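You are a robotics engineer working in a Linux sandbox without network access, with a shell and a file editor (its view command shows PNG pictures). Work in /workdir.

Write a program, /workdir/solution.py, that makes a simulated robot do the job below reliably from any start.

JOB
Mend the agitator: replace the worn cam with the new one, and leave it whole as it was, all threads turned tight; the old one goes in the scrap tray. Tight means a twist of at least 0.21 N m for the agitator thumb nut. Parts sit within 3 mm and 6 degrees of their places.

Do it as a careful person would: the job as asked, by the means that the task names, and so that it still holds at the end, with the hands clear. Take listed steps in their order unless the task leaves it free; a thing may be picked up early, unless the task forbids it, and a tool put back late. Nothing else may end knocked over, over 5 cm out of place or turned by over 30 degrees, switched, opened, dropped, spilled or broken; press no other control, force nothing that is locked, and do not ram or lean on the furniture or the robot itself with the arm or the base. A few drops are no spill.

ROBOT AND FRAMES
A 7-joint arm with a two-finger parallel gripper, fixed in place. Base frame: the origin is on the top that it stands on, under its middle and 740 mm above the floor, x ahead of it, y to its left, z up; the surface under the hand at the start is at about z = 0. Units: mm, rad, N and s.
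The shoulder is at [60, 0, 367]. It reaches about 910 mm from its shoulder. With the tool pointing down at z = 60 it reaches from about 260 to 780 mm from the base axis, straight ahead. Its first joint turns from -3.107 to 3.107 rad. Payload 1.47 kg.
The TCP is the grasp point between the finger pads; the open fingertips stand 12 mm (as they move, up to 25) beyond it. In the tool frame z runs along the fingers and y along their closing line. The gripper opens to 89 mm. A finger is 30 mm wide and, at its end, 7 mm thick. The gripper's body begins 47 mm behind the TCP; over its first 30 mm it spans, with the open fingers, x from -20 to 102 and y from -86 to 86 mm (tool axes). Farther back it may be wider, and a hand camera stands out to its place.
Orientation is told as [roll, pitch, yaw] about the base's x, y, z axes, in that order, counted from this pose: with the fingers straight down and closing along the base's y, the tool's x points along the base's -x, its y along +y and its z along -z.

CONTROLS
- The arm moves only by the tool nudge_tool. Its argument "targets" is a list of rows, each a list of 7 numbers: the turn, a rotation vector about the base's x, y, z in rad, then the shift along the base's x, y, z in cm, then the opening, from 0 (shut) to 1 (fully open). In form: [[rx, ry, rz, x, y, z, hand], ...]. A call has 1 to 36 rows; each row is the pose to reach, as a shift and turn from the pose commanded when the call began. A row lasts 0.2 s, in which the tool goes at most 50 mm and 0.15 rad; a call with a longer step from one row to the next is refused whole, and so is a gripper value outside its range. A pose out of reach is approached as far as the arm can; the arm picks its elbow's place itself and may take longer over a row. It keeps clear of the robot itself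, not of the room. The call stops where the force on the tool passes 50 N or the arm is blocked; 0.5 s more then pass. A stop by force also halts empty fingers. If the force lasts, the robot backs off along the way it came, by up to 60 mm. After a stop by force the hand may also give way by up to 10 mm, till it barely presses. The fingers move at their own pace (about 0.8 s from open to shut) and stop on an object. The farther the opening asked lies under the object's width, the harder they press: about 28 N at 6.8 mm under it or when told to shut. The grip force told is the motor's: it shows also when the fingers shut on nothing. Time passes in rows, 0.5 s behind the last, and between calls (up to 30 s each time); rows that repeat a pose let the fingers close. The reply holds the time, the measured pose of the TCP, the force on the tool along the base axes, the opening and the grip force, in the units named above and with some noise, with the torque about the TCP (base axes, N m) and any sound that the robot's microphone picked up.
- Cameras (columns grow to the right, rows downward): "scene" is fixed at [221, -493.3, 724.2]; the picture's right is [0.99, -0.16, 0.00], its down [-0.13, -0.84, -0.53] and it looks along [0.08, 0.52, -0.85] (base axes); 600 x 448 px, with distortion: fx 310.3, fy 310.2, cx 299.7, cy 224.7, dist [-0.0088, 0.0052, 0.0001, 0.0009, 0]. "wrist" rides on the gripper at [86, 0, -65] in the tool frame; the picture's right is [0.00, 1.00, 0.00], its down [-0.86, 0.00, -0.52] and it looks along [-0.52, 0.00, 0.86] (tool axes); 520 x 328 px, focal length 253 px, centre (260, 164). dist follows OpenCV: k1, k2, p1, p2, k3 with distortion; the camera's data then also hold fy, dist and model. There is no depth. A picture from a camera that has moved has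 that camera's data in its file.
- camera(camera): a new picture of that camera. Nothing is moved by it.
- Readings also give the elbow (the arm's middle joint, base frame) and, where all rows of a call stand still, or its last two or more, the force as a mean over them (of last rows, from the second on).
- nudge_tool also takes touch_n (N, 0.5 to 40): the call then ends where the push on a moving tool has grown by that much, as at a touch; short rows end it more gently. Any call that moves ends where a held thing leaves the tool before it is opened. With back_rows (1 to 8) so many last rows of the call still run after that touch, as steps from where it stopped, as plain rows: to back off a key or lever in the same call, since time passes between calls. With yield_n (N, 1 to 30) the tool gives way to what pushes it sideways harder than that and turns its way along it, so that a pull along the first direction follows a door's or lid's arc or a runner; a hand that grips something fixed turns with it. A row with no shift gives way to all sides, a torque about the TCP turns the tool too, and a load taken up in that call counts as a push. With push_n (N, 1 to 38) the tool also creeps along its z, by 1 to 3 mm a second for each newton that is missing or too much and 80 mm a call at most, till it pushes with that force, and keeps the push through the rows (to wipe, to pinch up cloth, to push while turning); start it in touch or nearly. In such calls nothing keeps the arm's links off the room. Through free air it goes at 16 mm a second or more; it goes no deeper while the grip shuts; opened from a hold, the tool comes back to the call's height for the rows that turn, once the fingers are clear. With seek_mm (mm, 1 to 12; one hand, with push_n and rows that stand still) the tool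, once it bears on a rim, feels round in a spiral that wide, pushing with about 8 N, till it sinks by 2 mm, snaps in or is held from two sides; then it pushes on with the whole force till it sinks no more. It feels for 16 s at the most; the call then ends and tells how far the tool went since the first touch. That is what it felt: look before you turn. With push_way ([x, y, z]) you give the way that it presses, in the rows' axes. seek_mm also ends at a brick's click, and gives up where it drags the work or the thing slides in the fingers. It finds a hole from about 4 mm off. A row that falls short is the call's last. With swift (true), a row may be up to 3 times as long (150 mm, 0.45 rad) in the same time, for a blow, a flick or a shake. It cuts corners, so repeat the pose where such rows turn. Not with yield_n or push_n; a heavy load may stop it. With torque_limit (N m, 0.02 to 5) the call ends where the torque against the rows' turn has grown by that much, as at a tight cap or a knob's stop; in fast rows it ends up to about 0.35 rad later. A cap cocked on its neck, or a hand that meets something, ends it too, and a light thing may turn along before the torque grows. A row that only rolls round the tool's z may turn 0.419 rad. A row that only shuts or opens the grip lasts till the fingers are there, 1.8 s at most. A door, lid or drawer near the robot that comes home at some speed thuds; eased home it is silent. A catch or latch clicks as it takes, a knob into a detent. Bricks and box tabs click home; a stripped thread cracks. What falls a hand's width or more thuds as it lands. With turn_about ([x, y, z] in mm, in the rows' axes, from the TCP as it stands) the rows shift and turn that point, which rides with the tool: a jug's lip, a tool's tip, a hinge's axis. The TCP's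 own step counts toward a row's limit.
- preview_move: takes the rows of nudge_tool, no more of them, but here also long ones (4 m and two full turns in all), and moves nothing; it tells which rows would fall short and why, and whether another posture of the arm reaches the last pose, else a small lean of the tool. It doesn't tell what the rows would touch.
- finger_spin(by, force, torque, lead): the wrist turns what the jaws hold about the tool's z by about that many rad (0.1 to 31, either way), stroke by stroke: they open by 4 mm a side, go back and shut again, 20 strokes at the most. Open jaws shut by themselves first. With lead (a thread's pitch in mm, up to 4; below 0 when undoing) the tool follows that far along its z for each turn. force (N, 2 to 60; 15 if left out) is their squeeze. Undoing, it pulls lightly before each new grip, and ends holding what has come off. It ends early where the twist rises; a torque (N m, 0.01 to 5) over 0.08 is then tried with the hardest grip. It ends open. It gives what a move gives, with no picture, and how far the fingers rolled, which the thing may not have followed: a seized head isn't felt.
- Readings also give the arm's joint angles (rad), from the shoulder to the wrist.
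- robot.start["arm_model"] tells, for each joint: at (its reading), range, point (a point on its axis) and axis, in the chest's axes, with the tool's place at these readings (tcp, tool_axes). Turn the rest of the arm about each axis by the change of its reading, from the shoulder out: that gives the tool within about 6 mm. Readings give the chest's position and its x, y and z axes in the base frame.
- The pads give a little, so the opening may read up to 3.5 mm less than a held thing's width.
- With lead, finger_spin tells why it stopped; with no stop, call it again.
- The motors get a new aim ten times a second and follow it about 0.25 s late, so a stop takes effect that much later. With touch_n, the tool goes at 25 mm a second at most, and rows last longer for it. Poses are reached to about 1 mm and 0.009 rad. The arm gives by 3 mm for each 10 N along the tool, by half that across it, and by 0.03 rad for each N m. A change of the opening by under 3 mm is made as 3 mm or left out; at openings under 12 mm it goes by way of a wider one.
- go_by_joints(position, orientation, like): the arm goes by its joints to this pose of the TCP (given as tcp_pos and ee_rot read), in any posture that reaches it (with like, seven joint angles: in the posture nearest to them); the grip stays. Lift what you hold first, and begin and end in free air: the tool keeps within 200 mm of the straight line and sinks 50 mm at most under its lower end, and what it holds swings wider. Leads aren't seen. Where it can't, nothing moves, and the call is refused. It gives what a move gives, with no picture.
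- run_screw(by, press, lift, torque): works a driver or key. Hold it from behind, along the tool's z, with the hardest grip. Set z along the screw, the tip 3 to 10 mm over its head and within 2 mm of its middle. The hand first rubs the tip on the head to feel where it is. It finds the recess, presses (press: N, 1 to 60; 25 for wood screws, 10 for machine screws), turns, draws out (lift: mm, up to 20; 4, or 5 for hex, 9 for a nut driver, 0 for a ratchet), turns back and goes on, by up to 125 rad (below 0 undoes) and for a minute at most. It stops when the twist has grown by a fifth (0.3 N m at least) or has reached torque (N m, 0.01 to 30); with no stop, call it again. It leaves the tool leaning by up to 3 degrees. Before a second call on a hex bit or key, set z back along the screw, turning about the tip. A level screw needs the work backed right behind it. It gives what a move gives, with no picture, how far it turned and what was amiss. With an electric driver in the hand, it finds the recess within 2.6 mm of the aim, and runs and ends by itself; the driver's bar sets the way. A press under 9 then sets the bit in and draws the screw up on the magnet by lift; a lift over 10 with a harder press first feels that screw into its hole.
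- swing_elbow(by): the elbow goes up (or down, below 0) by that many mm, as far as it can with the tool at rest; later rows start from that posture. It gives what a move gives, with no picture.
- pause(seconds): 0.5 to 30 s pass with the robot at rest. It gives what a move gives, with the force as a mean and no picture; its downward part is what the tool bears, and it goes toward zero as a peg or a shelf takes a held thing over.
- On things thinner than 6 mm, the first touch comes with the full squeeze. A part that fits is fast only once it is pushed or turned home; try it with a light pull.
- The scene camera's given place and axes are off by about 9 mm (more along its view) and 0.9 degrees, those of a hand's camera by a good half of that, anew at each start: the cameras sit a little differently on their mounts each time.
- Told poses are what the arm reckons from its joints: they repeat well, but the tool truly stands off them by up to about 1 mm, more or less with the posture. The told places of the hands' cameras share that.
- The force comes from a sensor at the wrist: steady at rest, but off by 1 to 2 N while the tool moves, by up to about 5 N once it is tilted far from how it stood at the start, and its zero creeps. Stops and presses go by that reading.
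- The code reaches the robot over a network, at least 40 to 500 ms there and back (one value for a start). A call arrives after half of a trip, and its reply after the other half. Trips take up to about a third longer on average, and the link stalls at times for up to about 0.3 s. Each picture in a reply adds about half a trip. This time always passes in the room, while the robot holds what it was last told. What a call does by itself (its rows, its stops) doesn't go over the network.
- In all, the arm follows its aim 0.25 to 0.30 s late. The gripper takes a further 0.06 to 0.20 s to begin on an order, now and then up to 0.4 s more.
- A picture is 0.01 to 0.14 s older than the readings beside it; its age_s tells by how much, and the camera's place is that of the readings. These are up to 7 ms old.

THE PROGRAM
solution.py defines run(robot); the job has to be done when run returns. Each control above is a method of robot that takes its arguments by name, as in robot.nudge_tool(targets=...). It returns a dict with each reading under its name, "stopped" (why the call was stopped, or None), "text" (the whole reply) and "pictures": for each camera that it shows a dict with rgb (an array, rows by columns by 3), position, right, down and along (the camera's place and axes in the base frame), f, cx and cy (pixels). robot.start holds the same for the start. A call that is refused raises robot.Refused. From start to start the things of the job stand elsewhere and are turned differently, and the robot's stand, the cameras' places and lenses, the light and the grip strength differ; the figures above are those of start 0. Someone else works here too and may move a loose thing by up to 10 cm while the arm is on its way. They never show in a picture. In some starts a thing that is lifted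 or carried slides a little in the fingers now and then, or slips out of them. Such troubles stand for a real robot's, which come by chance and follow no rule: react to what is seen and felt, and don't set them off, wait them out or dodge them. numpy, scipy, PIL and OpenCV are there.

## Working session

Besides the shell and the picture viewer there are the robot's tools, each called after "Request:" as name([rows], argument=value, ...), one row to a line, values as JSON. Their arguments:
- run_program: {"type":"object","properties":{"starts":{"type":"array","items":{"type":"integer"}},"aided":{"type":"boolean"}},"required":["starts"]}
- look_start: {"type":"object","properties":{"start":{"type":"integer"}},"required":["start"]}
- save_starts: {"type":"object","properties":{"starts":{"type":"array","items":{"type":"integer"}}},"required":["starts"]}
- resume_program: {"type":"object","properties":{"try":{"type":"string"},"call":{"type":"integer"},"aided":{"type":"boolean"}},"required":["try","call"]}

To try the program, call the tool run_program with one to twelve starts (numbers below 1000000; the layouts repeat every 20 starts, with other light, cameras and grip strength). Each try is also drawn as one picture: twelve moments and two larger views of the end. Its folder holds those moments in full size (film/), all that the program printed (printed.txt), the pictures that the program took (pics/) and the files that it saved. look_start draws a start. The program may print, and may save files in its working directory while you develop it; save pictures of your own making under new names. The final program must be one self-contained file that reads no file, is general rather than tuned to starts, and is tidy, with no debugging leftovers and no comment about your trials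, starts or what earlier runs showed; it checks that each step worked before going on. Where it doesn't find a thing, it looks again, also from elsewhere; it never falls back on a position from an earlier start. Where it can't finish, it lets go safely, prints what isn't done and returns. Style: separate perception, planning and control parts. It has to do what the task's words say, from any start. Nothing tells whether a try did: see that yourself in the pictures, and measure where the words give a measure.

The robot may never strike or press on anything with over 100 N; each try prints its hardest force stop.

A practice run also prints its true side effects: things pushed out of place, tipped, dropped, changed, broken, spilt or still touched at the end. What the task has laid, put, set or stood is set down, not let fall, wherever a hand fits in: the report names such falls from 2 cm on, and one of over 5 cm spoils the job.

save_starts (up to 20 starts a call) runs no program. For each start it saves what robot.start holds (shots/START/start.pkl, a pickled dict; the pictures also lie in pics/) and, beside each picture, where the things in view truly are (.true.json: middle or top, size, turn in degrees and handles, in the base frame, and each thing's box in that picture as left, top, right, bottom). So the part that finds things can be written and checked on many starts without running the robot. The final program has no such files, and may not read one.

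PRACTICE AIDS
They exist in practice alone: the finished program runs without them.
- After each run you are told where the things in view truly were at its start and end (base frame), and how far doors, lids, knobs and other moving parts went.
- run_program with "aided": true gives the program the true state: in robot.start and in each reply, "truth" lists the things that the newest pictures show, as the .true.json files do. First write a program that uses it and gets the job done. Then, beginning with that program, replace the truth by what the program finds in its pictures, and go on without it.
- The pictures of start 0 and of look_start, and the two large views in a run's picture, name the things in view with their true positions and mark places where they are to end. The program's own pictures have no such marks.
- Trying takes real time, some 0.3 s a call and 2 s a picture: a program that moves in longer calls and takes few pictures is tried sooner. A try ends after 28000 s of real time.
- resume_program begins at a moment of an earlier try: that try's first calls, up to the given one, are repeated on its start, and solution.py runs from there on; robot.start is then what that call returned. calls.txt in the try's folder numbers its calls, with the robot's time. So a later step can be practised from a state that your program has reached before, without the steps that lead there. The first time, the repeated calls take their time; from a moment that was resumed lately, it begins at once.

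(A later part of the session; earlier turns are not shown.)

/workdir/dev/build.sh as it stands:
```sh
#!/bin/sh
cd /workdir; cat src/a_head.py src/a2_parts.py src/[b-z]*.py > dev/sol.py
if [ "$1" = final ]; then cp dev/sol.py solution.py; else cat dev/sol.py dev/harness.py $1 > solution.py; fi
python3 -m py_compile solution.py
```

```bash
cd /workdir && cat dev/harness.py dev/gym.py dev/ev.sh dev/ed.py dev/zoom.py dev/view.py; ls runs | tail -12
```

```text
# ---------------- development harness ----------------
import pickle as _pk, inspect as _ins, traceback as _tb, time as _time, re as _re
np.set_printoptions(precision=2,suppress=True,linewidth=220)
_LOG=open('log.txt','w'); _SHOTS=[]; _STATE={}
def _log(*a): print(*a,file=_LOG,flush=True)
_NAMES={'softener cup':'softener cup','thumb nut':'agitator thumb nut','seal':'agitator seal','worn cam':'worn cam','new cam':'new cam'}
def _truth(part):
    for t in _STATE.get('truth') or []:
        if t['name']==_NAMES[part.name]: return t
def _where(): return '>'.join(f.function for f in reversed(_ins.stack(0)[2:12]) if f.function not in ('run','_run','<lambda>','send','<module>','w','_run_code','_run_module_as_main','<genexpr>','call','persist'))
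class _Proxy:
    def __init__(s,r): s._r=r; s.start=r.start; s.Refused=r.Refused; s.n=0
    def __getattr__(s,name):
        def call(**kw):
            s.n+=1
            try: r=getattr(s._r,name)(**kw)
            except s._r.Refused as e: _log(f'#{s.n} REFUSED',name,_where(),e); raise
            if name=='camera':
                _STATE['truth']=r.get('truth'); m=_STATE['m']
                _SHOTS.append(dict(n=s.n,where=_where(),pic=r['pictures'][kw['camera']],truth=r.get('truth'),mount=m.mount,gains=m.gains,pos=m.arm.position,axes=m.arm.axes,width=m.arm.width,held=m.held and m.held.name,grip=m.held and (m.grip.middle,m.grip.axis)))
                _log(f'#{s.n} PIC {len(_SHOTS)-1}',_where())
            elif name=='preview_move': _log(f'#{s.n} PREVIEW',_where(),r['text'][:200])
            else:
                ex=[x for x in r['text'].split('\n') if not x.startswith(('time','tcp_pos','ee_rot','force','moment','grip_width','grasp_force','joint','elbow','chest','stopped in','mean force','stops so far'))]
                q=r['joint angles']
                _log(f"#{s.n} t{r['time']} {_where()} p{r['tcp_pos']} y{r['ee_rot'][2]} F{r['force']} Mz{r['moment'][2]} w{r['grip_width']}/{r['grasp_force']} q3 {q[2]} q7 {q[6]}",('STOP '+r['stopped'][8:75]) if r['stopped'] else '',*ex)
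            return r
        return call
def _fmt(x):
    if isinstance(x,Pose): return f'{x.middle} ax{x.axis}'
    if isinstance(x,Plate): return f'{x.middle[:2]} {np.degrees(x.yaw):.0f}'
    if isinstance(x,Plan): return f'Plan(c{x.cost:.1f} {x.position} {_fmt(x.axes)} o{x.opening:.0f})'
    if isinstance(x,Picture): return 'pic'
    if isinstance(x,(tuple,list)): return '('+', '.join(_fmt(y) for y in x[:4])+')'
    if isinstance(x,np.ndarray) and x.shape==(3,3): y,s=yaw_and_swing(x); return f'yaw{y:.2f} lean{np.arcsin(x[2,0]):.2f}'
    if isinstance(x,float): return f'{x:.3f}'
    return str(x)
def _wrapf(f):
    def w(*a,**k):
        t0=_time.process_time(); r=f(*a,**k); part=next((x for x in a if isinstance(x,Part)),None); t=part and _truth(part)
        _log('   =',f.__name__,part.name if part else '',_fmt(r),f"| TRUE {t['centre']} y{t['yaw']} t{t['tilt']}" if t else '',f'err {r.middle-t["centre"]}' if t and isinstance(r,Pose) else '',f'{_time.process_time()-t0:.1f}s',f"sc{_STATE['ss']:.2f}" if f.__name__=='find_standing' else '')
        return r
    return w
for _n in 'spot_agitator calibrate board_yaw find_tray find_standing fit_pose find_in_hand dog_turn find_anyhow likely_places'.split():
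    if _n in globals(): globals()[_n]=_wrapf(globals()[_n])
for _c,_ns in ((Bench,'lean_for_tray'),(Handler,'approach feel_cup_floor'),(Mender,'tighten holds_fast')):
    for _n in _ns.split():
        if hasattr(_c,_n): setattr(_c,_n,_wrapf(getattr(_c,_n)))
_ss=standing_scores
def standing_scores(*a):
    r=_ss(*a); _STATE['ss']=r.max(); return r
_init=Mender.__init__
def _i(s,r): _init(s,r); _STATE['m']=s
Mender.__init__=_i
def _ti(s,*a): Exception.__init__(s,*a); _log('!!! TROUBLE',type(s).__name__,*a,_where())
Trouble.__init__=_ti
_run=run
def run(robot):
    try: _run(_Proxy(robot))
    finally:
        for x in _SHOTS: x['pic']=dict(x['pic'],rgb=cv2.imencode('.png',x['pic']['rgb'])[1])
        _pk.dump(_SHOTS,open('shots.pkl','wb'))
        b=_STATE['m'].bench
        if b is not None: cv2.imwrite('map.png',np.clip(b.heights()**.5*15,0,255).astype(np.uint8).T[::-1])
_GYM=dict(p=0.4,held=None,left=None,rng=None,n=0,most=4,parts=None)
_send=Arm.send
def _gsend(self,steps,**o):
    m=_STATE['m']; G=_GYM
    if G['rng'] is None: G['rng']=np.random.default_rng(int(np.asarray(self.robot.start['pictures']['wrist']['rgb']).sum()))
    if m.held is not G['held']:
        G['held']=m.held
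        G['left']=int(G['rng'].integers(6,20)) if m.held and G['n']<G['most'] and G['rng'].random()<G['p'] and (not G['parts'] or m.held in G['parts']) else None
    if G['left'] is not None and m.held and not o and _ins.stack(0)[1].function=='move':
        if len(steps)>=G['left']:
            rows=self.rows(steps[:G['left']]); last=rows[-1]; G['left']=None; G['n']+=1
            wide=last[:6]+[min(1,(self.width+4)/89)]
            r=self.robot.nudge_tool(targets=rows+[wide,wide,last,last,last]); r['stopped']='gym drop'
            _log('!!! GYM DROP',m.held.name,r['tcp_pos']); print('drop',m.held.name,round(r['tcp_pos'][2]),end='; ')
            self.take_reply(r); return True
        G['left']-=len(steps)
    return _send(self,steps,**o)
Arm.send=_gsend
#!/bin/sh
# usage: ev.sh run pattern count : condensed events after first match
grep -E '^   =|!!!|STOP|REFUSED|fall short|out of reach' /workdir/runs/$1/log.txt | grep -v -E "= fit_pose|o89\)|likely_pl" | sed -E 's/ +/ /g; s/STOP in row ([0-9]+): the force on the tool changed.*/TOUCH\1/; s/ err \[[^]]*\]//; s/ [0-9.]+s( |$)/ /; s/>_gsend//; s/ q7 [-0-9.]+//' | cut -c1-${4:-170} | grep -A$3 -m1 -E "$2"
def edit(name,*pairs):
    p='/workdir/src/'+name; s=open(p).read()
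    for x in pairs:
        if len(x)==2:
            assert s.count(x[0])==1,(name,s.count(x[0]),x[0]); s=s.replace(*x)
        else:
            assert s.count(x[0])==1,(name,s.count(x[0]),x[0]); a=s.index(x[0]); b=s.index(x[1],a+1) if x[1] else len(s); s=s[:a]+x[2]+s[b:]
    open(p,'w').write(s)
import sys
sys.path.insert(0,'/workdir/dev')
from view import *
import glob,os
P={p.name:p for p in (CUP,NUT,SEAL,WORN_CAM,NEW_CAM)}
TN={'softener cup':'softener cup','thumb nut':'agitator thumb nut','seal':'agitator seal','worn cam':'worn cam','new cam':'new cam'}
np.set_printoptions(precision=2,suppress=True,linewidth=200)
_c={}
def shot(run,i):
    if run not in _c: _c.clear(); _c[run]=load(run)
    return _c[run][i]
def pic(s):
    p=Picture(s['pic'],s['mount'],s['gains'])
    for shape in finger_boxes(s['width']): p.hide(s['pos']+shape@s['axes'].T)
    return p
def crop(p,part,pose,size=160,half=None,gamma=0.7,draw=True,extra=(),text=''):
    c=p.project(pose.middle)
    if half is None: half=(part.radius+part.height/2+12)*p.focal[0]/np.linalg.norm(pose.middle-p.position)
    k=size/2/half; M=np.array([[k,0,k*(half-c[0])],[0,k,k*(half-c[1])]])
    im=cv2.warpAffine((255*(p.shot['rgb']/255)**gamma).astype(np.uint8),M,(size,size),flags=cv2.INTER_CUBIC)
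    for po,col in ([(pose,(255,0,0))] if draw else [])+[(e,(0,255,255)) for e in extra if e is not None]:
        px,_,sh=Rims.of(part,po.axis).drawn(p,po.middle)
        for u in px[sh]: cv2.circle(im,tuple(np.round(M@[*u,1]).astype(int)),1,col,-1)
    cv2.putText(im,text,(2,11),0,0.38,(255,255,0),1)
    return im
def mont(ims,cols,out):
    while len(ims)%cols: ims.append(ims[0]*0)
    cv2.imwrite(out,np.vstack([np.hstack(ims[k:k+cols]) for k in range(0,len(ims),cols)])[...,::-1])
def groups(names=None,pattern='022_*'):
    for d in sorted(glob.glob('/workdir/runs/'+pattern)):
        run=os.path.basename(d); G=pickle.load(open(d+'/groups.pkl','rb'))
        for g in G['groups']:
            if (names and g['part'] not in names) or not g['truth'] or g['truth']['centre'][2]<0: continue
            b=Bench(Plate(*G['board'])); b.tray=Plate(*G['tray']); b.set_table(G['table'])
            b.poses={P[k]:Pose(*v) for k,v in g['poses'].items()}
            yield run,P[g['part']],g,b,[pic(shot(run,i)) for i in g['far']],[pic(shot(run,i)) for i in g['near']]
# usage: view.py run out cols scale idx...   (draws the held part's rims as believed, and true poses)
import sys,pickle,cv2,numpy as np
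sys.path.insert(0,'/workdir/dev')
from sol import *
def load(run):
    S=pickle.load(open(f'/workdir/runs/{run}/shots.pkl','rb'))
    for s in S: s['pic']['rgb']=cv2.imdecode(s['pic']['rgb'],1)
    return S
if __name__=='__main__':
    S=load(sys.argv[1]); cols=int(sys.argv[3]); sc=float(sys.argv[4]); ims=[]
    for i in sys.argv[5:]:
        s=S[int(i)]; im=cv2.resize(s['pic']['rgb'],(int(520*sc),int(328*sc)),interpolation=cv2.INTER_CUBIC)
        cv2.putText(im,i+' '+s['where'][-45:],(3,12),0,0.4,(255,255,0),1); ims.append(im)
    while len(ims)%cols: ims.append(ims[0]*0)
    cv2.imwrite(sys.argv[2],np.vstack([np.hstack(ims[k:k+cols]) for k in range(0,len(ims),cols)])[...,::-1])
024_start2
024_start4
024_start8
024_start9
025_start33
025_start34
025_start36
025_start37
025_start38
025_start39
025_start41
025_start43
```

```bash
cd /workdir && dev/build.sh && wc -l solution.py && df -h . | tail -1 && nproc
```

```text
1816 solution.py
/dev/vda        252G  2.8G   79G   4% /
2
```

Request:
run_program(starts=[100,101,102,103,104,105,106,107,108,109,110,111])

```text
start 100: the program ran to its end; ended at 666 s after 392 calls; force stops 0; side effects: none; picture: runs/026_start100/film.png
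truly, at the start (base frame, mm): agitator base middle [318.0, -160.0, 86.0], turned -90.0 degrees; agitator auger middle [318.0, -160.0, 131.0], turned -90.0 degrees; new cam middle [342.0, -390.0, 17.0], turned 63.0 degrees; softener cup middle [318.0, -160.0, 214.0], turned -90.0 degrees; scrap top [231.0, 85.0, 4.0], turned -97.0 degrees
truly, at the end (base frame, mm): agitator base middle [318.0, -160.0, 86.0], turned -90.0 degrees; agitator auger middle [319.0, -160.0, 131.0], turned -90.0 degrees; softener cup middle [319.0, -160.0, 214.0], turned -90.0 degrees; worn cam middle [232.0, 84.0, 21.0], turned -47.0 degrees; scrap top [231.0, 85.0, 4.0], turned -97.0 degrees; scrap tray middle [231.0, 85.0, 15.0], turned -97.0 degrees
The agitator is mended.

start 101: the program ran to its end; ended at 867 s after 460 calls; force stops 0; side effects: none; picture: runs/026_start101/film.png
truly, at the start (base frame, mm): agitator base middle [268.0, 490.0, 86.0], turned -90.0 degrees; agitator auger middle [268.0, 490.0, 131.0], turned -90.0 degrees; new cam middle [287.0, 322.0, 17.0], turned -179.0 degrees; softener cup middle [268.0, 490.0, 214.0], turned -90.0 degrees; scrap top [118.0, 713.0, 4.0], turned -61.0 degrees
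truly, at the end (base frame, mm): agitator base middle [268.0, 490.0, 86.0], turned -90.0 degrees; agitator auger middle [268.0, 491.0, 131.0], turned -95.0 degrees; softener cup middle [268.0, 491.0, 214.0], turned -98.0 degrees; worn cam middle [128.0, 701.0, 21.0], turned -96.0 degrees; scrap top [118.0, 713.0, 4.0], turned -61.0 degrees; scrap tray middle [118.0, 713.0, 15.0], turned -61.0 degrees
The agitator is mended.

start 102: the program ran to its end; ended at 756 s after 438 calls; force stops 1, the hardest at 121 N; side effects: none; picture: runs/026_start102/film.png
truly, at the start (base frame, mm): agitator base middle [318.0, -560.0, 86.0], turned -90.0 degrees; agitator auger middle [318.0, -560.0, 131.0], turned -90.0 degrees; new cam middle [232.0, -766.0, 17.0], turned -20.0 degrees; softener cup middle [318.0, -560.0, 214.0], turned -90.0 degrees; scrap top [279.0, -259.0, 4.0], turned -55.0 degrees
truly, at the end (base frame, mm): agitator base middle [318.0, -560.0, 86.0], turned -90.0 degrees; agitator auger middle [318.0, -560.0, 131.0], turned -90.0 degrees; softener cup middle [318.0, -560.0, 214.0], turned -90.0 degrees; worn cam middle [279.0, -259.0, 21.0], turned -89.0 degrees; scrap top [279.0, -259.0, 4.0], turned -55.0 degrees
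The agitator is mended.

start 103: the program ran to its end; ended at 726 s after 384 calls; force stops 0; side effects: none; picture: runs/026_start103/film.png
truly, at the start (base frame, mm): agitator base middle [490.0, -268.0, 86.0], turned -180.0 degrees; agitator auger middle [490.0, -268.0, 131.0], turned -180.0 degrees; new cam middle [309.0, -202.0, 17.0], turned -31.0 degrees; softener cup middle [490.0, -268.0, 214.0], turned -180.0 degrees; scrap top [755.0, -163.0, 4.0], turned 161.0 degrees; leaflet middle [250.0, -528.0, 133.0], turned 174.0 degrees
truly, at the end (base frame, mm): agitator base middle [490.0, -268.0, 86.0], turned -180.0 degrees; agitator auger middle [491.0, -268.0, 131.0], turned 178.0 degrees; softener cup middle [491.0, -268.0, 214.0], turned 180.0 degrees; worn cam middle [741.0, -160.0, 21.0], turned -105.0 degrees; scrap top [755.0, -163.0, 4.0], turned 161.0 degrees; leaflet middle [250.0, -528.0, 133.0], turned 174.0 degrees; scrap tray middle [755.0, -163.0, 15.0], turned 161.0 degrees
The agitator is mended.

start 104: the program ran to its end; ended at 649 s after 383 calls; force stops 0; side effects: none; picture: runs/026_start104/film.png
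truly, at the start (base frame, mm): agitator base middle [465.0, 15.0, 86.0], turned -135.0 degrees; agitator auger middle [465.0, 15.0, 131.0], turned -135.0 degrees; new cam middle [309.0, -147.0, 17.0], turned -114.0 degrees; softener cup middle [465.0, 15.0, 214.0], turned -135.0 degrees; scrap top [720.0, 259.0, 4.0], turned -111.0 degrees
truly, at the end (base frame, mm): agitator base middle [465.0, 15.0, 86.0], turned -135.0 degrees; agitator auger middle [466.0, 16.0, 131.0], turned -135.0 degrees; softener cup middle [466.0, 16.0, 214.0], turned -135.0 degrees; worn cam middle [721.0, 258.0, 21.0], turned -140.0 degrees
The agitator is mended.

start 105: the program ran to its end; ended at 682 s after 396 calls; force stops 0; side effects: none; picture: runs/026_start105/film.png
truly, at the start (base frame, mm): agitator base middle [460.0, 318.0, 86.0], turned 0.0 degrees; agitator auger middle [460.0, 318.0, 131.0], turned 0.0 degrees; new cam middle [711.0, 167.0, 17.0], turned -67.0 degrees; softener cup middle [460.0, 318.0, 214.0], turned 0.0 degrees; scrap top [222.0, 393.0, 4.0], turned 35.0 degrees
truly, at the end (base frame, mm): agitator base middle [460.0, 318.0, 86.0], turned 0.0 degrees; agitator auger middle [461.0, 318.0, 131.0], turned 0.0 degrees; softener cup middle [461.0, 318.0, 214.0], turned 0.0 degrees; worn cam middle [222.0, 392.0, 21.0], turned 67.0 degrees; scrap top [222.0, 393.0, 4.0], turned 35.0 degrees; scrap tray middle [222.0, 393.0, 15.0], turned 35.0 degrees
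The agitator is mended.

start 106: the program ran to its end; ended at 725 s after 387 calls; force stops 0; side effects: none; picture: runs/026_start106/film.png
truly, at the start (base frame, mm): agitator base middle [409.0, 41.0, 86.0], turned -45.0 degrees; agitator auger middle [409.0, 41.0, 131.0], turned -45.0 degrees; new cam middle [546.0, -171.0, 17.0], turned -2.0 degrees; softener cup middle [409.0, 41.0, 214.0], turned -45.0 degrees; scrap top [255.0, 326.0, 4.0], turned -58.0 degrees
truly, at the end (base frame, mm): agitator base middle [409.0, 41.0, 86.0], turned -45.0 degrees; agitator auger middle [409.0, 41.0, 131.0], turned -45.0 degrees; softener cup middle [409.0, 41.0, 214.0], turned -44.0 degrees; worn cam middle [257.0, 326.0, 21.0], turned 21.0 degrees; scrap top [255.0, 326.0, 4.0], turned -58.0 degrees
The agitator is mended.

start 107: the program ran to its end; ended at 739 s after 412 calls; force stops 0; side effects: none; picture: runs/026_start107/film.png
truly, at the start (base frame, mm): agitator base middle [460.0, 318.0, 86.0], turned 0.0 degrees; agitator auger middle [460.0, 318.0, 131.0], turned 0.0 degrees; new cam middle [692.0, 188.0, 17.0], turned -18.0 degrees; softener cup middle [460.0, 318.0, 214.0], turned 0.0 degrees; scrap top [126.0, 343.0, 4.0], turned 0.0 degrees
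truly, at the end (base frame, mm): agitator base middle [460.0, 318.0, 86.0], turned 0.0 degrees; agitator auger middle [460.0, 318.0, 131.0], turned 0.0 degrees; softener cup middle [460.0, 318.0, 214.0], turned 0.0 degrees; worn cam middle [125.0, 341.0, 21.0], turned 43.0 degrees; scrap top [126.0, 343.0, 4.0], turned 0.0 degrees
The agitator is mended.

start 108: the program ran to its end; ended at 849 s after 425 calls; force stops 0; side effects: none; picture: runs/026_start108/film.png
truly, at the start (base frame, mm): agitator base middle [536.0, 228.0, 86.0], turned -135.0 degrees; agitator auger middle [536.0, 228.0, 131.0], turned -135.0 degrees; new cam middle [324.0, 144.0, 17.0], turned -36.0 degrees; softener cup middle [536.0, 228.0, 214.0], turned -135.0 degrees; scrap top [624.0, 494.0, 4.0], turned -171.0 degrees
truly, at the end (base frame, mm): agitator base middle [536.0, 227.0, 86.0], turned -135.0 degrees; agitator auger middle [537.0, 228.0, 131.0], turned -135.0 degrees; softener cup middle [537.0, 228.0, 214.0], turned -135.0 degrees; worn cam middle [612.0, 479.0, 21.0], turned -67.0 degrees; scrap top [624.0, 494.0, 4.0], turned -171.0 degrees; scrap tray middle [624.0, 494.0, 15.0], turned -171.0 degrees
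The agitator is mended.

start 109: the program ran to its end; ended at 775 s after 460 calls; force stops 0; side effects: none; picture: runs/026_start109/film.png
truly, at the start (base frame, mm): agitator base middle [510.0, 268.0, 86.0], turned 0.0 degrees; agitator auger middle [510.0, 268.0, 131.0], turned 0.0 degrees; new cam middle [795.0, 69.0, 17.0], turned -61.0 degrees; softener cup middle [510.0, 268.0, 214.0], turned 0.0 degrees; scrap top [266.0, 173.0, 4.0], turned 23.0 degrees
truly, at the end (base frame, mm): agitator base middle [510.0, 268.0, 86.0], turned 0.0 degrees; agitator auger middle [510.0, 268.0, 131.0], turned 0.0 degrees; softener cup middle [510.0, 268.0, 214.0], turned 0.0 degrees; worn cam middle [266.0, 175.0, 21.0], turned 40.0 degrees; scrap top [266.0, 173.0, 4.0], turned 23.0 degrees; scrap tray middle [266.0, 173.0, 15.0], turned 23.0 degrees
The agitator is mended.

start 110: the program ran to its end; ended at 698 s after 370 calls; force stops 0; side effects: none; picture: runs/026_start110/film.png
truly, at the start (base frame, mm): agitator base middle [409.0, 41.0, 86.0], turned -45.0 degrees; agitator auger middle [409.0, 41.0, 131.0], turned -45.0 degrees; new cam middle [561.0, -266.0, 17.0], turned -54.0 degrees; softener cup middle [409.0, 41.0, 214.0], turned -45.0 degrees; scrap top [221.0, 271.0, 4.0], turned -51.0 degrees
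truly, at the end (base frame, mm): agitator base middle [409.0, 41.0, 86.0], turned -45.0 degrees; agitator auger middle [409.0, 41.0, 131.0], turned -45.0 degrees; softener cup middle [409.0, 41.0, 214.0], turned -44.0 degrees; worn cam middle [222.0, 271.0, 21.0], turned 23.0 degrees; scrap top [221.0, 271.0, 4.0], turned -51.0 degrees
The agitator is mended.

start 111: the program ran to its end; ended at 685 s after 389 calls; force stops 0; side effects: none; picture: runs/026_start111/film.png
truly, at the start (base frame, mm): agitator base middle [338.0, -30.0, 86.0], turned -45.0 degrees; agitator auger middle [338.0, -30.0, 131.0], turned -45.0 degrees; new cam middle [387.0, -265.0, 17.0], turned -69.0 degrees; softener cup middle [338.0, -30.0, 214.0], turned -45.0 degrees; scrap top [171.0, 247.0, 4.0], turned -66.0 degrees
truly, at the end (base frame, mm): agitator base middle [338.0, -30.0, 86.0], turned -45.0 degrees; agitator auger middle [339.0, -30.0, 131.0], turned -45.0 degrees; softener cup middle [339.0, -30.0, 214.0], turned -46.0 degrees; worn cam middle [172.0, 246.0, 21.0], turned 12.0 degrees; scrap top [171.0, 247.0, 4.0], turned -66.0 degrees
The agitator is mended.
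```

```bash
cd /workdir && for d in runs/026_*; do echo $d $(grep -c TROUBLE $d/log.txt); grep TROUBLE $d/log.txt | cut -c1-200; done; grep -B22 -A8 -m1 'TROUBLE' runs/026_start102/log.txt | cut -c1-260
```

```text
runs/026_start100 0
runs/026_start101 1
!!! TROUBLE Trouble the softener cup does not go down to its seat snap_cup>slide_on
runs/026_start102 0
runs/026_start103 0
runs/026_start104 0
runs/026_start105 0
runs/026_start106 0
runs/026_start107 0
runs/026_start108 0
runs/026_start109 0
runs/026_start110 0
runs/026_start111 0
```

View /workdir/runs/026_start102/film.png

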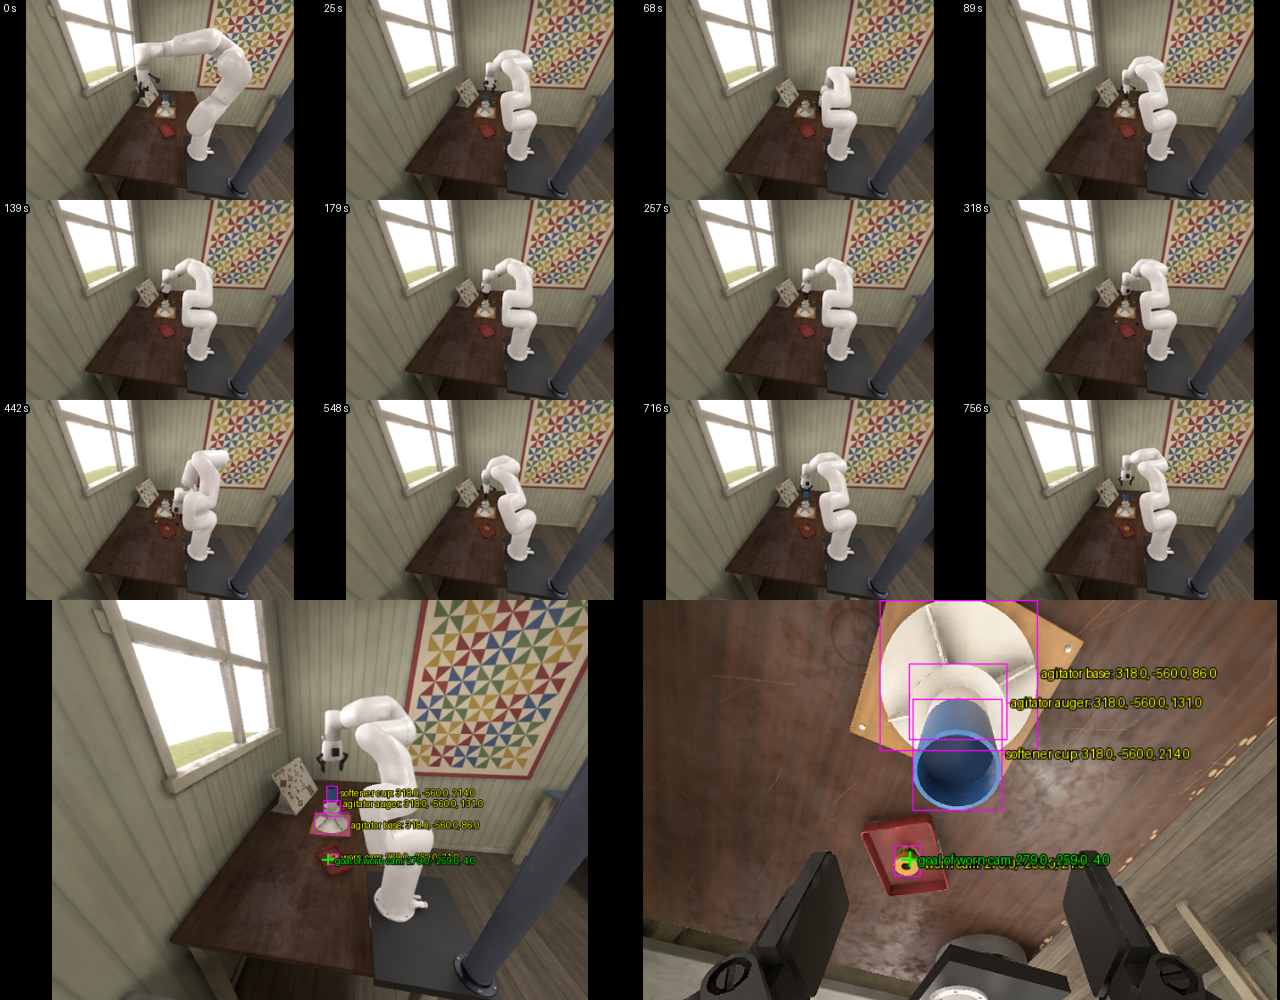

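```bash
cd /workdir && grep -n STOP runs/026_start102/log.txt | cut -c1-250; echo; grep -n -i -E 'force|stop' runs/026_start102/calls.txt | head -30
```

```text
59:#43 t67.7 remove>park>set_down>lower p[121.9, -561.0, 64.9] y1.683 F[0.1, -0.6, 0.7] Mz0.0 w57.7/27.7 q3 0.003 q7 -0.005 STOP in row 10: the force on the tool changed by as much as was asked; t
167:#137 t270.8 remove>park>set_down>lower p[398.9, -371.0, 26.5] y2.314 F[0.2, -0.3, 1.3] Mz0.0 w30.4/28.5 q3 0.227 q7 0.257 STOP in row 9: the force on the tool changed by as much as was asked; th
179:#148 t285.4 remove>lift_off>close_on>note_grip>look>bob p[319.2, -558.6, 218.9] y2.206 F[1.5, 2.5, 5.4] Mz0.0 w34.8/26.5 q3 0.241 q7 -0.106 STOP in row 1: the force on the tool passed its limit at 121 N (the read
191:#157 t299.9 remove>park>set_down>lower p[187.1, -370.0, 25.7] y1.272 F[0.0, -0.1, 1.3] Mz0.0 w33.9/24.7 q3 0.049 q7 0.75 STOP in row 9: the force on the tool changed by as much as was asked; th
230:#186 t338.9 scrap_worn_cam>set_down>lower p[279.2, -259.5, 54.3] y2.273 F[0.1, -0.8, 1.1] Mz0.0 w42.9/27.9 q3 0.152 q7 0.229 STOP in row 9: the force on the tool changed by as much as was asked; th
278:#221 t382.5 slide_on>fetch>park>set_down>lower p[483.6, -385.0, 43.6] y2.401 F[-0.1, -0.3, 1.9] Mz-0.01 w44.1/27.9 q3 -0.035 q7 0.344 STOP in row 9: the force on the tool changed by as much as was asked; th
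318:#250 t420.1 slide_on>lower p[317.4, -559.9, 220.4] y2.14 F[-0.7, -0.4, 2.0] Mz0.0 w44.1/27.9 q3 0.134 q7 -0.089 STOP in row 6: the force on the tool changed by as much as was asked; th
319:#251 t425.4 slide_on>push p[317.0, -559.6, 202.1] y2.133 F[-0.3, -0.9, 1.9] Mz0.0 w44.1/28.0 q3 0.12 q7 -0.077 STOP in row 4: it sank and bears again, or is held from two sides; the c the tool went since the first touch: [-0.4, 0.6, -18.5]
321:#253 t428.5 slide_on>lower p[317.2, -559.7, 202.1] y2.133 F[-0.3, -0.7, 1.8] Mz0.0 w44.1/28.3 q3 0.119 q7 -0.079 STOP in row 4: the force on the tool changed by as much as was asked; th
363:#286 t469.9 slide_on>lower p[318.4, -560.3, 224.9] y2.211 F[0.6, -2.0, 2.2] Mz0.0 w34.8/28.0 q3 0.087 q7 -0.173 STOP in row 18: the force on the tool changed by as much as was asked; t
364:#287 t474.3 slide_on>push p[318.7, -560.7, 217.4] y2.211 F[-0.2, -0.9, 1.2] Mz0.0 w34.8/27.8 q3 0.08 q7 -0.173 STOP in row 4: it sank and bears again, or is held from two sides; the c the tool went since the first touch: [0.5, -0.4, -7.3]
365:#288 t476.1 slide_on>lower p[319.0, -561.0, 217.4] y2.211 F[-0.3, -0.6, 1.7] Mz0.0 w34.8/28.0 q3 0.079 q7 -0.173 STOP in row 5: the force on the tool changed by as much as was asked; th
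412:#326 t517.1 screw_nut>start_nut>lower p[317.8, -560.1, 232.8] y-2.394 F[0.3, -1.1, 1.4] Mz0.01 w30.4/27.6 q3 0.281 q7 -1.777 STOP in row 7: the force on the tool changed by as much as was asked; th
469:#382 t680.5 screw_nut>screw p[317.2, -559.9, 226.4] y2.923 F[0.8, -1.4, 1.6] Mz-0.05 w30.4/27.6 q3 0.051 q7 -0.904 STOP in row 10: the torque grew by the amount asked; the commanded pose 
521:#424 t735.7 snap_cup>slide_on>lower p[318.1, -560.7, 240.6] y2.002 F[-0.2, -0.3, 2.1] Mz0.01 w57.7/27.9 q3 -0.098 q7 -0.031 STOP in row 4: the force on the tool changed by as much as was asked; th heard: snap
532:#433 t749.5 snap_cup>feel_cup_floor>lower p[317.2, -560.5, 247.7] y2.002 F[-0.5, -0.4, 1.9] Mz0.0 w0.0/22.2 q3 -0.108 q7 -0.04 STOP in row 26: the force on the tool changed by as much as was asked; t
```

```bash
cd /workdir && grep -B40 -A30 -m1 'TROUBLE' runs/026_start101/log.txt | sed -E 's/snap_cup>slide_on>//; s/ q3 .* q7 [-0-9.]+//' | cut -c1-230
```

```text
#362 t663.5 fetch>pick_up>look>bob p[74.4, 490.2, 114.1] y-1.598 F[0.8, -0.2, -0.2] Mz0.01 w84.0/0.0 
#363 PIC 40 fetch>pick_up>look
   = find_standing softener cup [ 74.12 490.53  38.  ] ax[0. 0. 1.]   0.0s sc0.93
   = fit_pose softener cup [ 74.05 490.67  38.17] ax[0. 0. 1.]   0.0s 
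#364 t664.9 fetch>pick_up>reach_round>settle>move p[74.5, 490.9, 109.2] y-1.599 F[0.7, -0.5, -0.2] Mz0.0 w84.0/0.0 
#365 t665.8 fetch>pick_up>reach_round>settle p[73.7, 490.7, 108.5] y-1.599 F[0.7, -0.4, -0.3] Mz0.0 w84.0/0.0 
#366 t670.1 fetch>pick_up>reach_round>lower p[73.0, 491.0, 64.2] y-1.599 F[0.5, -0.3, -0.1] Mz0.01 w84.0/0.1 
#367 t671.9 fetch>pick_up>close_on>jaws>bob p[72.7, 490.1, 64.6] y-1.599 F[0.4, -0.7, 0.3] Mz0.01 w57.6/28.0 
#368 t672.8 fetch>pick_up>close_on>note_grip>look>bob p[72.7, 490.2, 64.6] y-1.599 F[0.6, -0.2, 0.0] Mz0.01 w57.6/27.7 
#369 PIC 41 fetch>pick_up>close_on>note_grip>look
   = find_standing softener cup [ 73.13 491.11  38.17] ax[0. 0. 1.]   0.0s sc0.69
   = fit_pose softener cup [ 73.11 490.84  38.11] ax[0. 0. 1.]   0.0s 
#370 t674.5 fetch>pick_up>draw_up>rise>move p[73.6, 489.8, 84.0] y-1.599 F[0.5, -0.6, -0.9] Mz0.0 w57.6/16.4 
#371 t676.5 hold_over_shaft>travel>move p[73.5, 489.4, 297.0] y-1.598 F[0.7, -0.6, -1.0] Mz0.0 w57.6/27.6 
#372 t678.3 hold_over_shaft>travel>move p[268.6, 489.7, 301.4] y-1.97 F[0.7, -0.2, -0.6] Mz-0.01 w57.6/28.0 
#373 t679.2 hold_over_shaft>check_grip>look>bob p[268.3, 489.6, 301.0] y-1.97 F[0.6, -0.1, -0.8] Mz-0.01 w57.6/28.1 
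#374 PIC 42 hold_over_shaft>check_grip>look
   = find_in_hand softener cup None   0.5s 
#375 t681.0 hold_over_shaft>settle>move p[267.1, 489.6, 280.8] y-1.97 F[0.8, -0.1, -0.3] Mz0.0 w57.6/27.5 
#376 t681.9 hold_over_shaft>settle p[268.2, 489.4, 280.2] y-1.97 F[0.6, 0.0, -0.5] Mz0.0 w57.6/27.2 
#377 t687.8 lower p[269.2, 490.5, 261.0] y-1.97 F[0.8, 0.5, 0.6] Mz0.0 w57.6/27.9 STOP in row 26: the force on the tool changed by as much as was asked; t
#378 t705.1 push p[271.4, 488.8, 260.7] y-1.967 F[-3.6, 7.0, 6.7] Mz-0.01 w57.3/27.8  the tool went since the first touch: [2.2, -1.8, -0.2]
#379 t706.1 relax>bob p[270.9, 488.1, 261.1] y-1.967 F[-3.5, 6.4, 4.4] Mz0.0 w57.3/27.5 
#380 t707.0 relax>bob p[270.3, 487.2, 261.3] y-1.967 F[-3.8, 6.1, 3.3] Mz0.01 w57.3/27.9 
#381 t707.9 relax>bob p[270.4, 486.9, 261.5] y-1.966 F[-4.2, 6.2, 1.9] Mz0.0 w57.3/28.0 
#382 t710.3 lower p[270.5, 488.0, 261.2] y-1.966 F[0.2, 0.6, 1.9] Mz0.0 w57.3/28.1 STOP in row 8: the force on the tool changed by as much as was asked; th
#383 t727.6 push p[268.8, 492.6, 259.4] y-1.962 F[3.4, -2.5, 7.1] Mz0.01 w56.7/27.8  the tool went since the first touch: [-2.0, 4.1, -1.6]
#384 t728.5 relax>bob p[268.8, 492.3, 259.5] y-1.962 F[3.9, -1.3, 4.0] Mz0.01 w56.7/28.2 
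#385 t729.5 relax>bob p[268.5, 492.1, 259.6] y-1.962 F[3.7, -1.6, 2.7] Mz0.0 w56.7/28.0 
#386 t730.5 relax>bob p[268.5, 492.2, 259.6] y-1.962 F[4.1, -1.3, 1.2] Mz0.0 w56.7/27.8 
#387 t732.6 lower p[268.8, 492.2, 259.5] y-1.962 F[0.7, -0.7, 1.2] Mz-0.01 w56.7/27.9 STOP in row 7: the force on the tool changed by as much as was asked; th
#388 t749.9 push p[268.3, 493.0, 258.8] y-1.97 F[1.3, -2.0, 7.7] Mz0.02 w56.4/26.9  the tool went since the first touch: [-0.5, 0.1, -0.6]
#389 t750.9 relax>bob p[267.9, 491.9, 258.7] y-1.96 F[1.4, -0.6, 3.1] Mz0.0 w56.4/26.7 
#390 t751.9 relax>bob p[267.9, 491.9, 258.7] y-1.958 F[1.8, 0.1, 2.8] Mz0.0 w56.4/26.5 
#391 t752.8 relax>bob p[267.7, 492.1, 258.8] y-1.958 F[2.7, -0.2, 2.2] Mz0.01 w56.4/26.4 
#392 t754.8 lower p[268.0, 491.8, 258.8] y-1.958 F[2.6, 0.2, 0.5] Mz0.01 w56.4/26.9 STOP in row 7: the force on the tool changed by as much as was asked; th
#393 t772.1 push p[271.2, 492.8, 258.9] y-1.979 F[-0.9, 1.1, 7.1] Mz0.0 w56.4/26.7  the tool went since the first touch: [3.5, 0.2, 0.1]
#394 t773.0 relax>bob p[271.3, 491.9, 258.9] y-1.979 F[-0.5, 1.3, 4.1] Mz0.0 w56.4/25.9 
#395 t774.0 relax>bob p[271.3, 491.8, 258.9] y-1.981 F[0.1, 1.6, 2.7] Mz0.0 w56.4/26.5 
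#396 t774.9 relax>bob p[271.2, 491.7, 259.0] y-1.981 F[0.0, 2.3, 1.0] Mz-0.01 w56.4/25.9 
!!! TROUBLE Trouble the softener cup does not go down to its seat snap_cup>slide_on
#397 t777.7 clear_hand>wait p[271.1, 491.7, 259.0] y-1.981 F[-0.1, 2.2, 0.9] Mz-0.01 w56.4/26.2 
#398 t779.4 clear_hand>draw_up>rise>move p[272.9, 489.4, 297.7] y-1.984 F[1.0, -0.4, -0.8] Mz0.0 w56.4/26.3 
#399 PREVIEW clear_hand>park>set_down>approach>can_reach every row is in reach
#400 t782.1 clear_hand>park>set_down>approach>travel>move p[74.3, 488.2, 297.3] y-1.606 F[0.6, -0.2, -0.5] Mz0.0 w56.4/26.6 
#401 t783.9 clear_hand>park>set_down>approach>travel>move p[73.7, 488.6, 108.5] y-1.597 F[0.4, -0.7, -0.7] Mz0.0 w56.4/26.5 
   = approach  Plan(c2.0 [ 73.36 489.2   68.62] yaw-1.60 lean0.00 o68)   0.2s 
#402 t784.8 clear_hand>park>set_down>check_grip>look>bob p[73.6, 488.5, 108.2] y-1.597 F[0.7, -0.3, -0.8] Mz0.0 w56.4/26.9 
#403 PIC 43 clear_hand>park>set_down>check_grip>look
   = find_in_hand softener cup [ 74.11 495.21  70.71] ax[ 0. -0.  1.]   0.5s 
#404 t787.6 clear_hand>park>set_down>lower p[73.7, 488.7, 82.1] y-1.599 F[1.1, -0.7, 0.5] Mz0.0 w56.4/26.1 
#405 t789.0 clear_hand>park>set_down>lower p[73.6, 488.7, 82.1] y-1.597 F[0.7, -0.3, 0.3] Mz0.0 w56.4/26.8 STOP in row 3: the force on the tool changed by as much as was asked; th
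#406 t790.5 clear_hand>park>set_down>let_go>jaws>bob p[73.7, 488.7, 82.1] y-1.597 F[0.6, -0.4, -0.2] Mz0.0 w68.4/0.1 
#407 t791.8 clear_hand>park>set_down>let_go>rise>move p[73.7, 488.4, 120.7] y-1.599 F[0.5, -0.3, -0.4] Mz0.0 w68.4/0.0 
#408 t792.7 clear_hand>park>look>bob p[73.5, 488.6, 120.9] y-1.597 F[0.7, -0.3, -0.2] Mz0.0 w68.4/0.1 
#409 PIC 44 clear_hand>park>look
   = find_standing softener cup [ 73.97 485.62  38.  ] ax[0. 0. 1.]   0.1s sc0.93
#410 t794.5 clear_hand>rise>move p[73.7, 487.9, 170.8] y-1.597 F[0.6, -0.6, -0.6] Mz0.0 w68.4/0.0 
#411 PREVIEW fetch>pick_up>locate>look_at>approach>can_reach every row is in reach
#412 t796.5 slide_on>fetch>pick_up>locate>look_at>approach>travel>move p[73.7, 465.4, 175.2] y-1.599 F[0.9, -0.2, -0.4] Mz-0.01 w88.8/0.1 
   = approach  Plan(c0.0 [ 73.44 465.38 175.27] yaw-1.60 lean0.00 o89)   0.2s 
#413 t797.5 fetch>pick_up>locate>look_at>look>bob p[73.7, 465.5, 175.2] y-1.599 F[0.7, -0.2, -0.5] Mz0.0 w88.8/0.1 
#414 PIC 45 fetch>pick_up>locate>look_at>look
   = find_standing softener cup [ 73.97 485.99  38.  ] ax[0. 0. 1.]   0.3s sc0.97
#415 PREVIEW fetch>pick_up>approach>can_reach every row is in reach
#416 t800.0 fetch>pick_up>approach>travel>move p[74.1, 486.1, 120.7] y-1.597 F[0.7, -0.4, -0.3] Mz0.0 w84.0/0.0 
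#417 t801.0 fetch>pick_up>approach>travel>move p[73.7, 486.5, 114.4] y-1.597 F[0.3, 0.2, -0.5] Mz0.0 w84.0/0.0 
   = approach  Plan(c-2.6 [ 73.97 485.99  64.23] yaw-1.60 lean0.00 o84)   0.2s 
#418 t801.9 fetch>pick_up>look>bob p[73.9, 486.4, 114.4] y-1.597 F[0.8, -0.3, -0.3] Mz0.0 w84.0/0.1 
#419 PIC 46 fetch>pick_up>look
   = find_standing softener cup [ 73.54 485.86  38.  ] ax[0. 0. 1.]   0.0s sc0.93
```

```bash
cd /workdir && sed -n 170,192p runs/026_start102/log.txt | cut -c1-300; sed -n 144,150p runs/026_start102/calls.txt | cut -c1-400; ls runs/026_start102; for d in runs/026_*; do grep -E 'lift_off>(close_on>jaws|close_on>note_grip>look>bob|reach_fitted>reach_round>lower)' $d/log.txt | sed -n 4,6p | sed -E 's/ remove>lift_off>/ /; s/ q3.*//' | cut -c1-170; done
```

```text
#140 t274.4 remove>park>look>bob p[398.5, -370.4, 58.5] y2.314 F[0.3, -0.4, 1.2] Mz-0.01 w42.0/0.1 q3 0.262 q7 0.232 
#141 PIC 13 remove>park>look
   = find_standing thumb nut [ 397.98 -370.77    7.  ] ax[0. 0. 1.]   0.1s sc0.91
#142 t276.5 remove>lift_off>reach_fitted>travel>move p[398.4, -370.1, 251.6] y2.314 F[0.0, -0.4, 0.8] Mz-0.01 w60.0/0.0 q3 0.374 q7 0.063 
#143 t278.4 remove>lift_off>reach_fitted>travel>move p[317.9, -560.3, 251.1] y2.204 F[0.6, 0.1, 0.9] Mz-0.01 w60.0/0.0 q3 0.253 q7 -0.113 
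#144 t279.2 remove>lift_off>reach_fitted>travel>move p[317.5, -560.5, 237.9] y2.204 F[0.2, -0.1, 0.6] Mz0.0 w60.0/0.0 q3 0.246 q7 -0.11 
#145 t280.1 remove>lift_off>reach_fitted>reach_round>settle>move p[317.6, -560.3, 232.1] y2.204 F[0.3, -0.2, 1.1] Mz0.0 w60.0/0.1 q3 0.244 q7 -0.108 
#146 t282.2 remove>lift_off>reach_fitted>reach_round>lower p[317.7, -560.1, 215.9] y2.204 F[0.4, -0.5, 0.9] Mz0.0 w60.0/0.0 q3 0.237 q7 -0.106 
#147 t283.9 remove>lift_off>close_on>jaws>bob p[317.6, -560.1, 217.0] y2.204 F[0.5, -0.8, 3.2] Mz-0.01 w34.8/27.9 q3 0.239 q7 -0.106 
#148 t285.4 remove>lift_off>close_on>note_grip>look>bob p[319.2, -558.6, 218.9] y2.206 F[1.5, 2.5, 5.4] Mz0.0 w34.8/26.5 q3 0.241 q7 -0.106 STOP in row 1: the force on the tool passed its limit at 121 N (the read
#149 PIC 14 remove>lift_off>close_on>note_grip>look
   = find_standing seal None   0.0s sc0.20
#150 t287.3 remove>lift_off>draw_up>rise>move p[317.8, -558.9, 253.6] y2.204 F[0.3, -0.3, 0.9] Mz-0.01 w34.8/27.0 q3 0.239 q7 -0.115 
#151 PREVIEW remove>park>set_down>approach>can_reach every row is in reach
#152 t291.2 remove>park>set_down>approach>travel>move p[187.1, -371.3, 254.5] y1.272 F[0.1, -0.3, 0.7] Mz0.0 w34.8/27.4 q3 0.106 q7 0.616 
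#153 t292.9 remove>park>set_down>approach>travel>move p[186.8, -370.6, 71.1] y1.272 F[0.1, -0.4, 1.0] Mz-0.01 w34.8/26.5 q3 0.103 q7 0.728 
   = approach  Plan(c2.5 [ 187.52 -370.15   31.  ] yaw1.27 lean0.00 o47)   0.2s 
#154 t293.8 remove>park>set_down>check_grip>look>bob p[187.5, -369.9, 71.0] y1.272 F[0.2, -0.5, 0.7] Mz0.0 w34.8/27.5 q3 0.103 q7 0.73 
#155 PIC 15 remove>park>set_down>check_grip>look
   = find_in_hand seal None   0.3s 
#156 t297.4 remove>park>set_down>lower p[186.9, -369.5, 32.0] y1.272 F[0.0, -0.3, 0.8] Mz0.0 w33.9/24.7 q3 0.054 q7 0.749 
#157 t299.9 remove>park>set_down>lower p[187.1, -370.0, 25.7] y1.272 F[0.0, -0.1, 1.3] Mz0.0 w33.9/24.7 q3 0.049 q7 0.75 STOP in row 9: the force on the tool changed by as much as was asked; th
#158 t301.4 remove>park>set_down>let_go>jaws>bob p[187.0, -370.0, 25.7] y1.272 F[-0.3, -0.5, 1.0] Mz0.0 w46.1/0.0 q3 0.047 q7 0.75 
144 279.2 s nudge_tool
145 280.1 s nudge_tool
146 282.2 s nudge_tool
147 283.9 s nudge_tool
148 285.4 s nudge_tool
149 285.5 s camera
150 287.3 s nudge_tool
calls.txt
film
film.png
log.txt
map.png
pics
printed.txt
shots.pkl
solution.py
#141 t268.0 reach_fitted>reach_round>lower p[318.8, -160.7, 216.6] y2.836 F[0.5, -0.2, -0.1] Mz0.01 w60.0/0.1
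#142 t268.8 reach_fitted>reach_round>lower p[318.7, -160.7, 215.5] y2.838 F[0.5, -0.1, -0.1] Mz0.01 w60.0/0.1
#143 t270.2 close_on>jaws>bob p[318.6, -160.7, 215.5] y2.838 F[0.3, -0.1, 0.0] Mz0.0 w34.8/27.9
#149 t295.2 reach_fitted>reach_round>lower p[268.9, 489.8, 214.8] y-2.18 F[0.4, 0.1, 0.1] Mz0.0 w60.0/0.0
#150 t296.7 close_on>jaws>bob p[268.8, 489.8, 215.2] y-2.18 F[0.2, 0.0, 0.6] Mz0.01 w34.8/27.5
#151 t297.6 close_on>note_grip>look>bob p[268.8, 489.8, 215.2] y-2.18 F[0.0, 0.1, 0.5] Mz0.0 w34.8/28.6
#146 t282.2 reach_fitted>reach_round>lower p[317.7, -560.1, 215.9] y2.204 F[0.4, -0.5, 0.9] Mz0.0 w60.0/0.0
#147 t283.9 close_on>jaws>bob p[317.6, -560.1, 217.0] y2.204 F[0.5, -0.8, 3.2] Mz-0.01 w34.8/27.9
#148 t285.4 close_on>note_grip>look>bob p[319.2, -558.6, 218.9] y2.206 F[1.5, 2.5, 5.4] Mz0.0 w34.8/26.5
#144 t298.6 reach_fitted>reach_round>lower p[489.8, -268.5, 215.4] y2.557 F[0.2, 0.1, -0.1] Mz0.01 w59.9/0.0
#145 t300.4 close_on>jaws>bob p[489.7, -268.3, 215.3] y2.557 F[0.3, 0.4, 0.4] Mz0.01 w35.3/28.0
#146 t301.4 close_on>note_grip>look>bob p[489.7, -268.3, 215.3] y2.557 F[0.1, 0.2, 0.4] Mz0.01 w35.3/27.7
#146 t270.2 reach_fitted>reach_round>lower p[465.3, 15.8, 215.5] y-3.0 F[-0.3, -0.2, -0.1] Mz0.0 w59.9/0.1
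#147 t271.6 close_on>jaws>bob p[465.4, 15.9, 215.8] y-3.0 F[-0.3, -0.1, 0.4] Mz0.0 w34.8/27.9
#148 t272.4 close_on>note_grip>look>bob p[465.4, 15.8, 215.8] y-3.0 F[-0.2, -0.2, 0.5] Mz0.01 w34.8/28.2
#141 t274.4 reach_fitted>reach_round>lower p[461.0, 317.5, 215.7] y-2.498 F[0.0, -0.1, -0.2] Mz0.0 w60.0/0.0
#142 t275.8 close_on>jaws>bob p[461.0, 317.5, 215.9] y-2.498 F[-0.1, -0.1, 0.5] Mz0.01 w34.7/27.8
#143 t276.6 close_on>note_grip>look>bob p[461.0, 317.5, 215.9] y-2.498 F[-0.3, 0.2, 0.6] Mz0.01 w34.7/28.0
#139 t290.6 reach_fitted>reach_round>lower p[408.8, 41.0, 214.6] y3.02 F[-0.5, -0.2, 0.2] Mz0.01 w59.9/0.1
#140 t292.4 close_on>jaws>bob p[408.7, 40.8, 215.6] y3.025 F[-0.5, 0.3, 0.3] Mz0.0 w35.3/27.7
#141 t293.4 close_on>note_grip>look>bob p[408.7, 40.8, 215.7] y3.025 F[-0.5, 0.4, 0.3] Mz0.0 w35.3/28.0
#143 t293.1 reach_fitted>reach_round>lower p[460.4, 318.3, 215.3] y-2.51 F[0.0, -0.2, 0.5] Mz0.01 w60.0/0.0
#144 t294.8 close_on>jaws>bob p[460.4, 318.3, 215.4] y-2.51 F[0.1, -0.2, 0.8] Mz0.0 w36.0/28.2
#145 t295.6 close_on>note_grip>look>bob p[460.4, 318.3, 215.4] y-2.51 F[0.1, -0.1, 0.9] Mz0.01 w36.0/28.1
#145 t321.7 reach_fitted>reach_round>lower p[535.4, 227.0, 216.0] y-2.985 F[-0.2, 0.1, 0.5] Mz0.01 w59.8/0.0
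#146 t323.6 close_on>jaws>bob p[535.5, 227.2, 216.6] y-2.984 F[-0.4, 0.3, 1.2] Mz0.01 w34.6/28.5
#147 t324.8 close_on>note_grip>look>bob p[535.5, 227.1, 216.6] y-2.984 F[-0.3, 0.3, 1.3] Mz0.0 w34.6/27.9
#151 t287.8 reach_fitted>reach_round>lower p[510.6, 267.6, 215.0] y-2.505 F[0.2, 0.1, 0.1] Mz0.0 w60.1/0.1
#152 t289.5 close_on>jaws>bob p[510.7, 267.7, 215.5] y-2.496 F[0.4, 0.4, 0.8] Mz0.0 w35.2/28.0
#153 t290.3 close_on>note_grip>look>bob p[510.7, 267.7, 215.5] y-2.496 F[0.4, 0.4, 1.0] Mz0.0 w35.2/27.6
#138 t282.9 reach_fitted>reach_round>lower p[408.4, 42.5, 216.0] y3.016 F[-0.4, 0.6, 0.0] Mz0.01 w60.1/0.1
#139 t284.6 close_on>jaws>bob p[408.2, 41.6, 216.4] y3.012 F[-0.8, -0.9, 0.2] Mz0.01 w34.8/27.8
#140 t285.6 close_on>note_grip>look>bob p[408.2, 41.6, 216.4] y3.012 F[-0.6, -1.2, 0.2] Mz0.01 w34.8/27.8
#144 t276.1 reach_fitted>reach_round>lower p[337.6, -29.9, 215.2] y2.995 F[-0.1, 0.4, -0.2] Mz0.01 w60.0/0.1
#145 t277.5 close_on>jaws>bob p[337.7, -29.9, 215.3] y2.995 F[0.1, 0.4, 0.4] Mz0.0 w34.8/28.0
#146 t278.4 close_on>note_grip>look>bob p[337.7, -29.9, 215.3] y2.995 F[0.1, 0.2, 0.6] Mz0.01 w34.8/27.5
```

```bash
cd /workdir && python3 dev/view.py 026_start101 /tmp/a.png 2 1.2 41 42 43 40
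```

```text
(no output)
```

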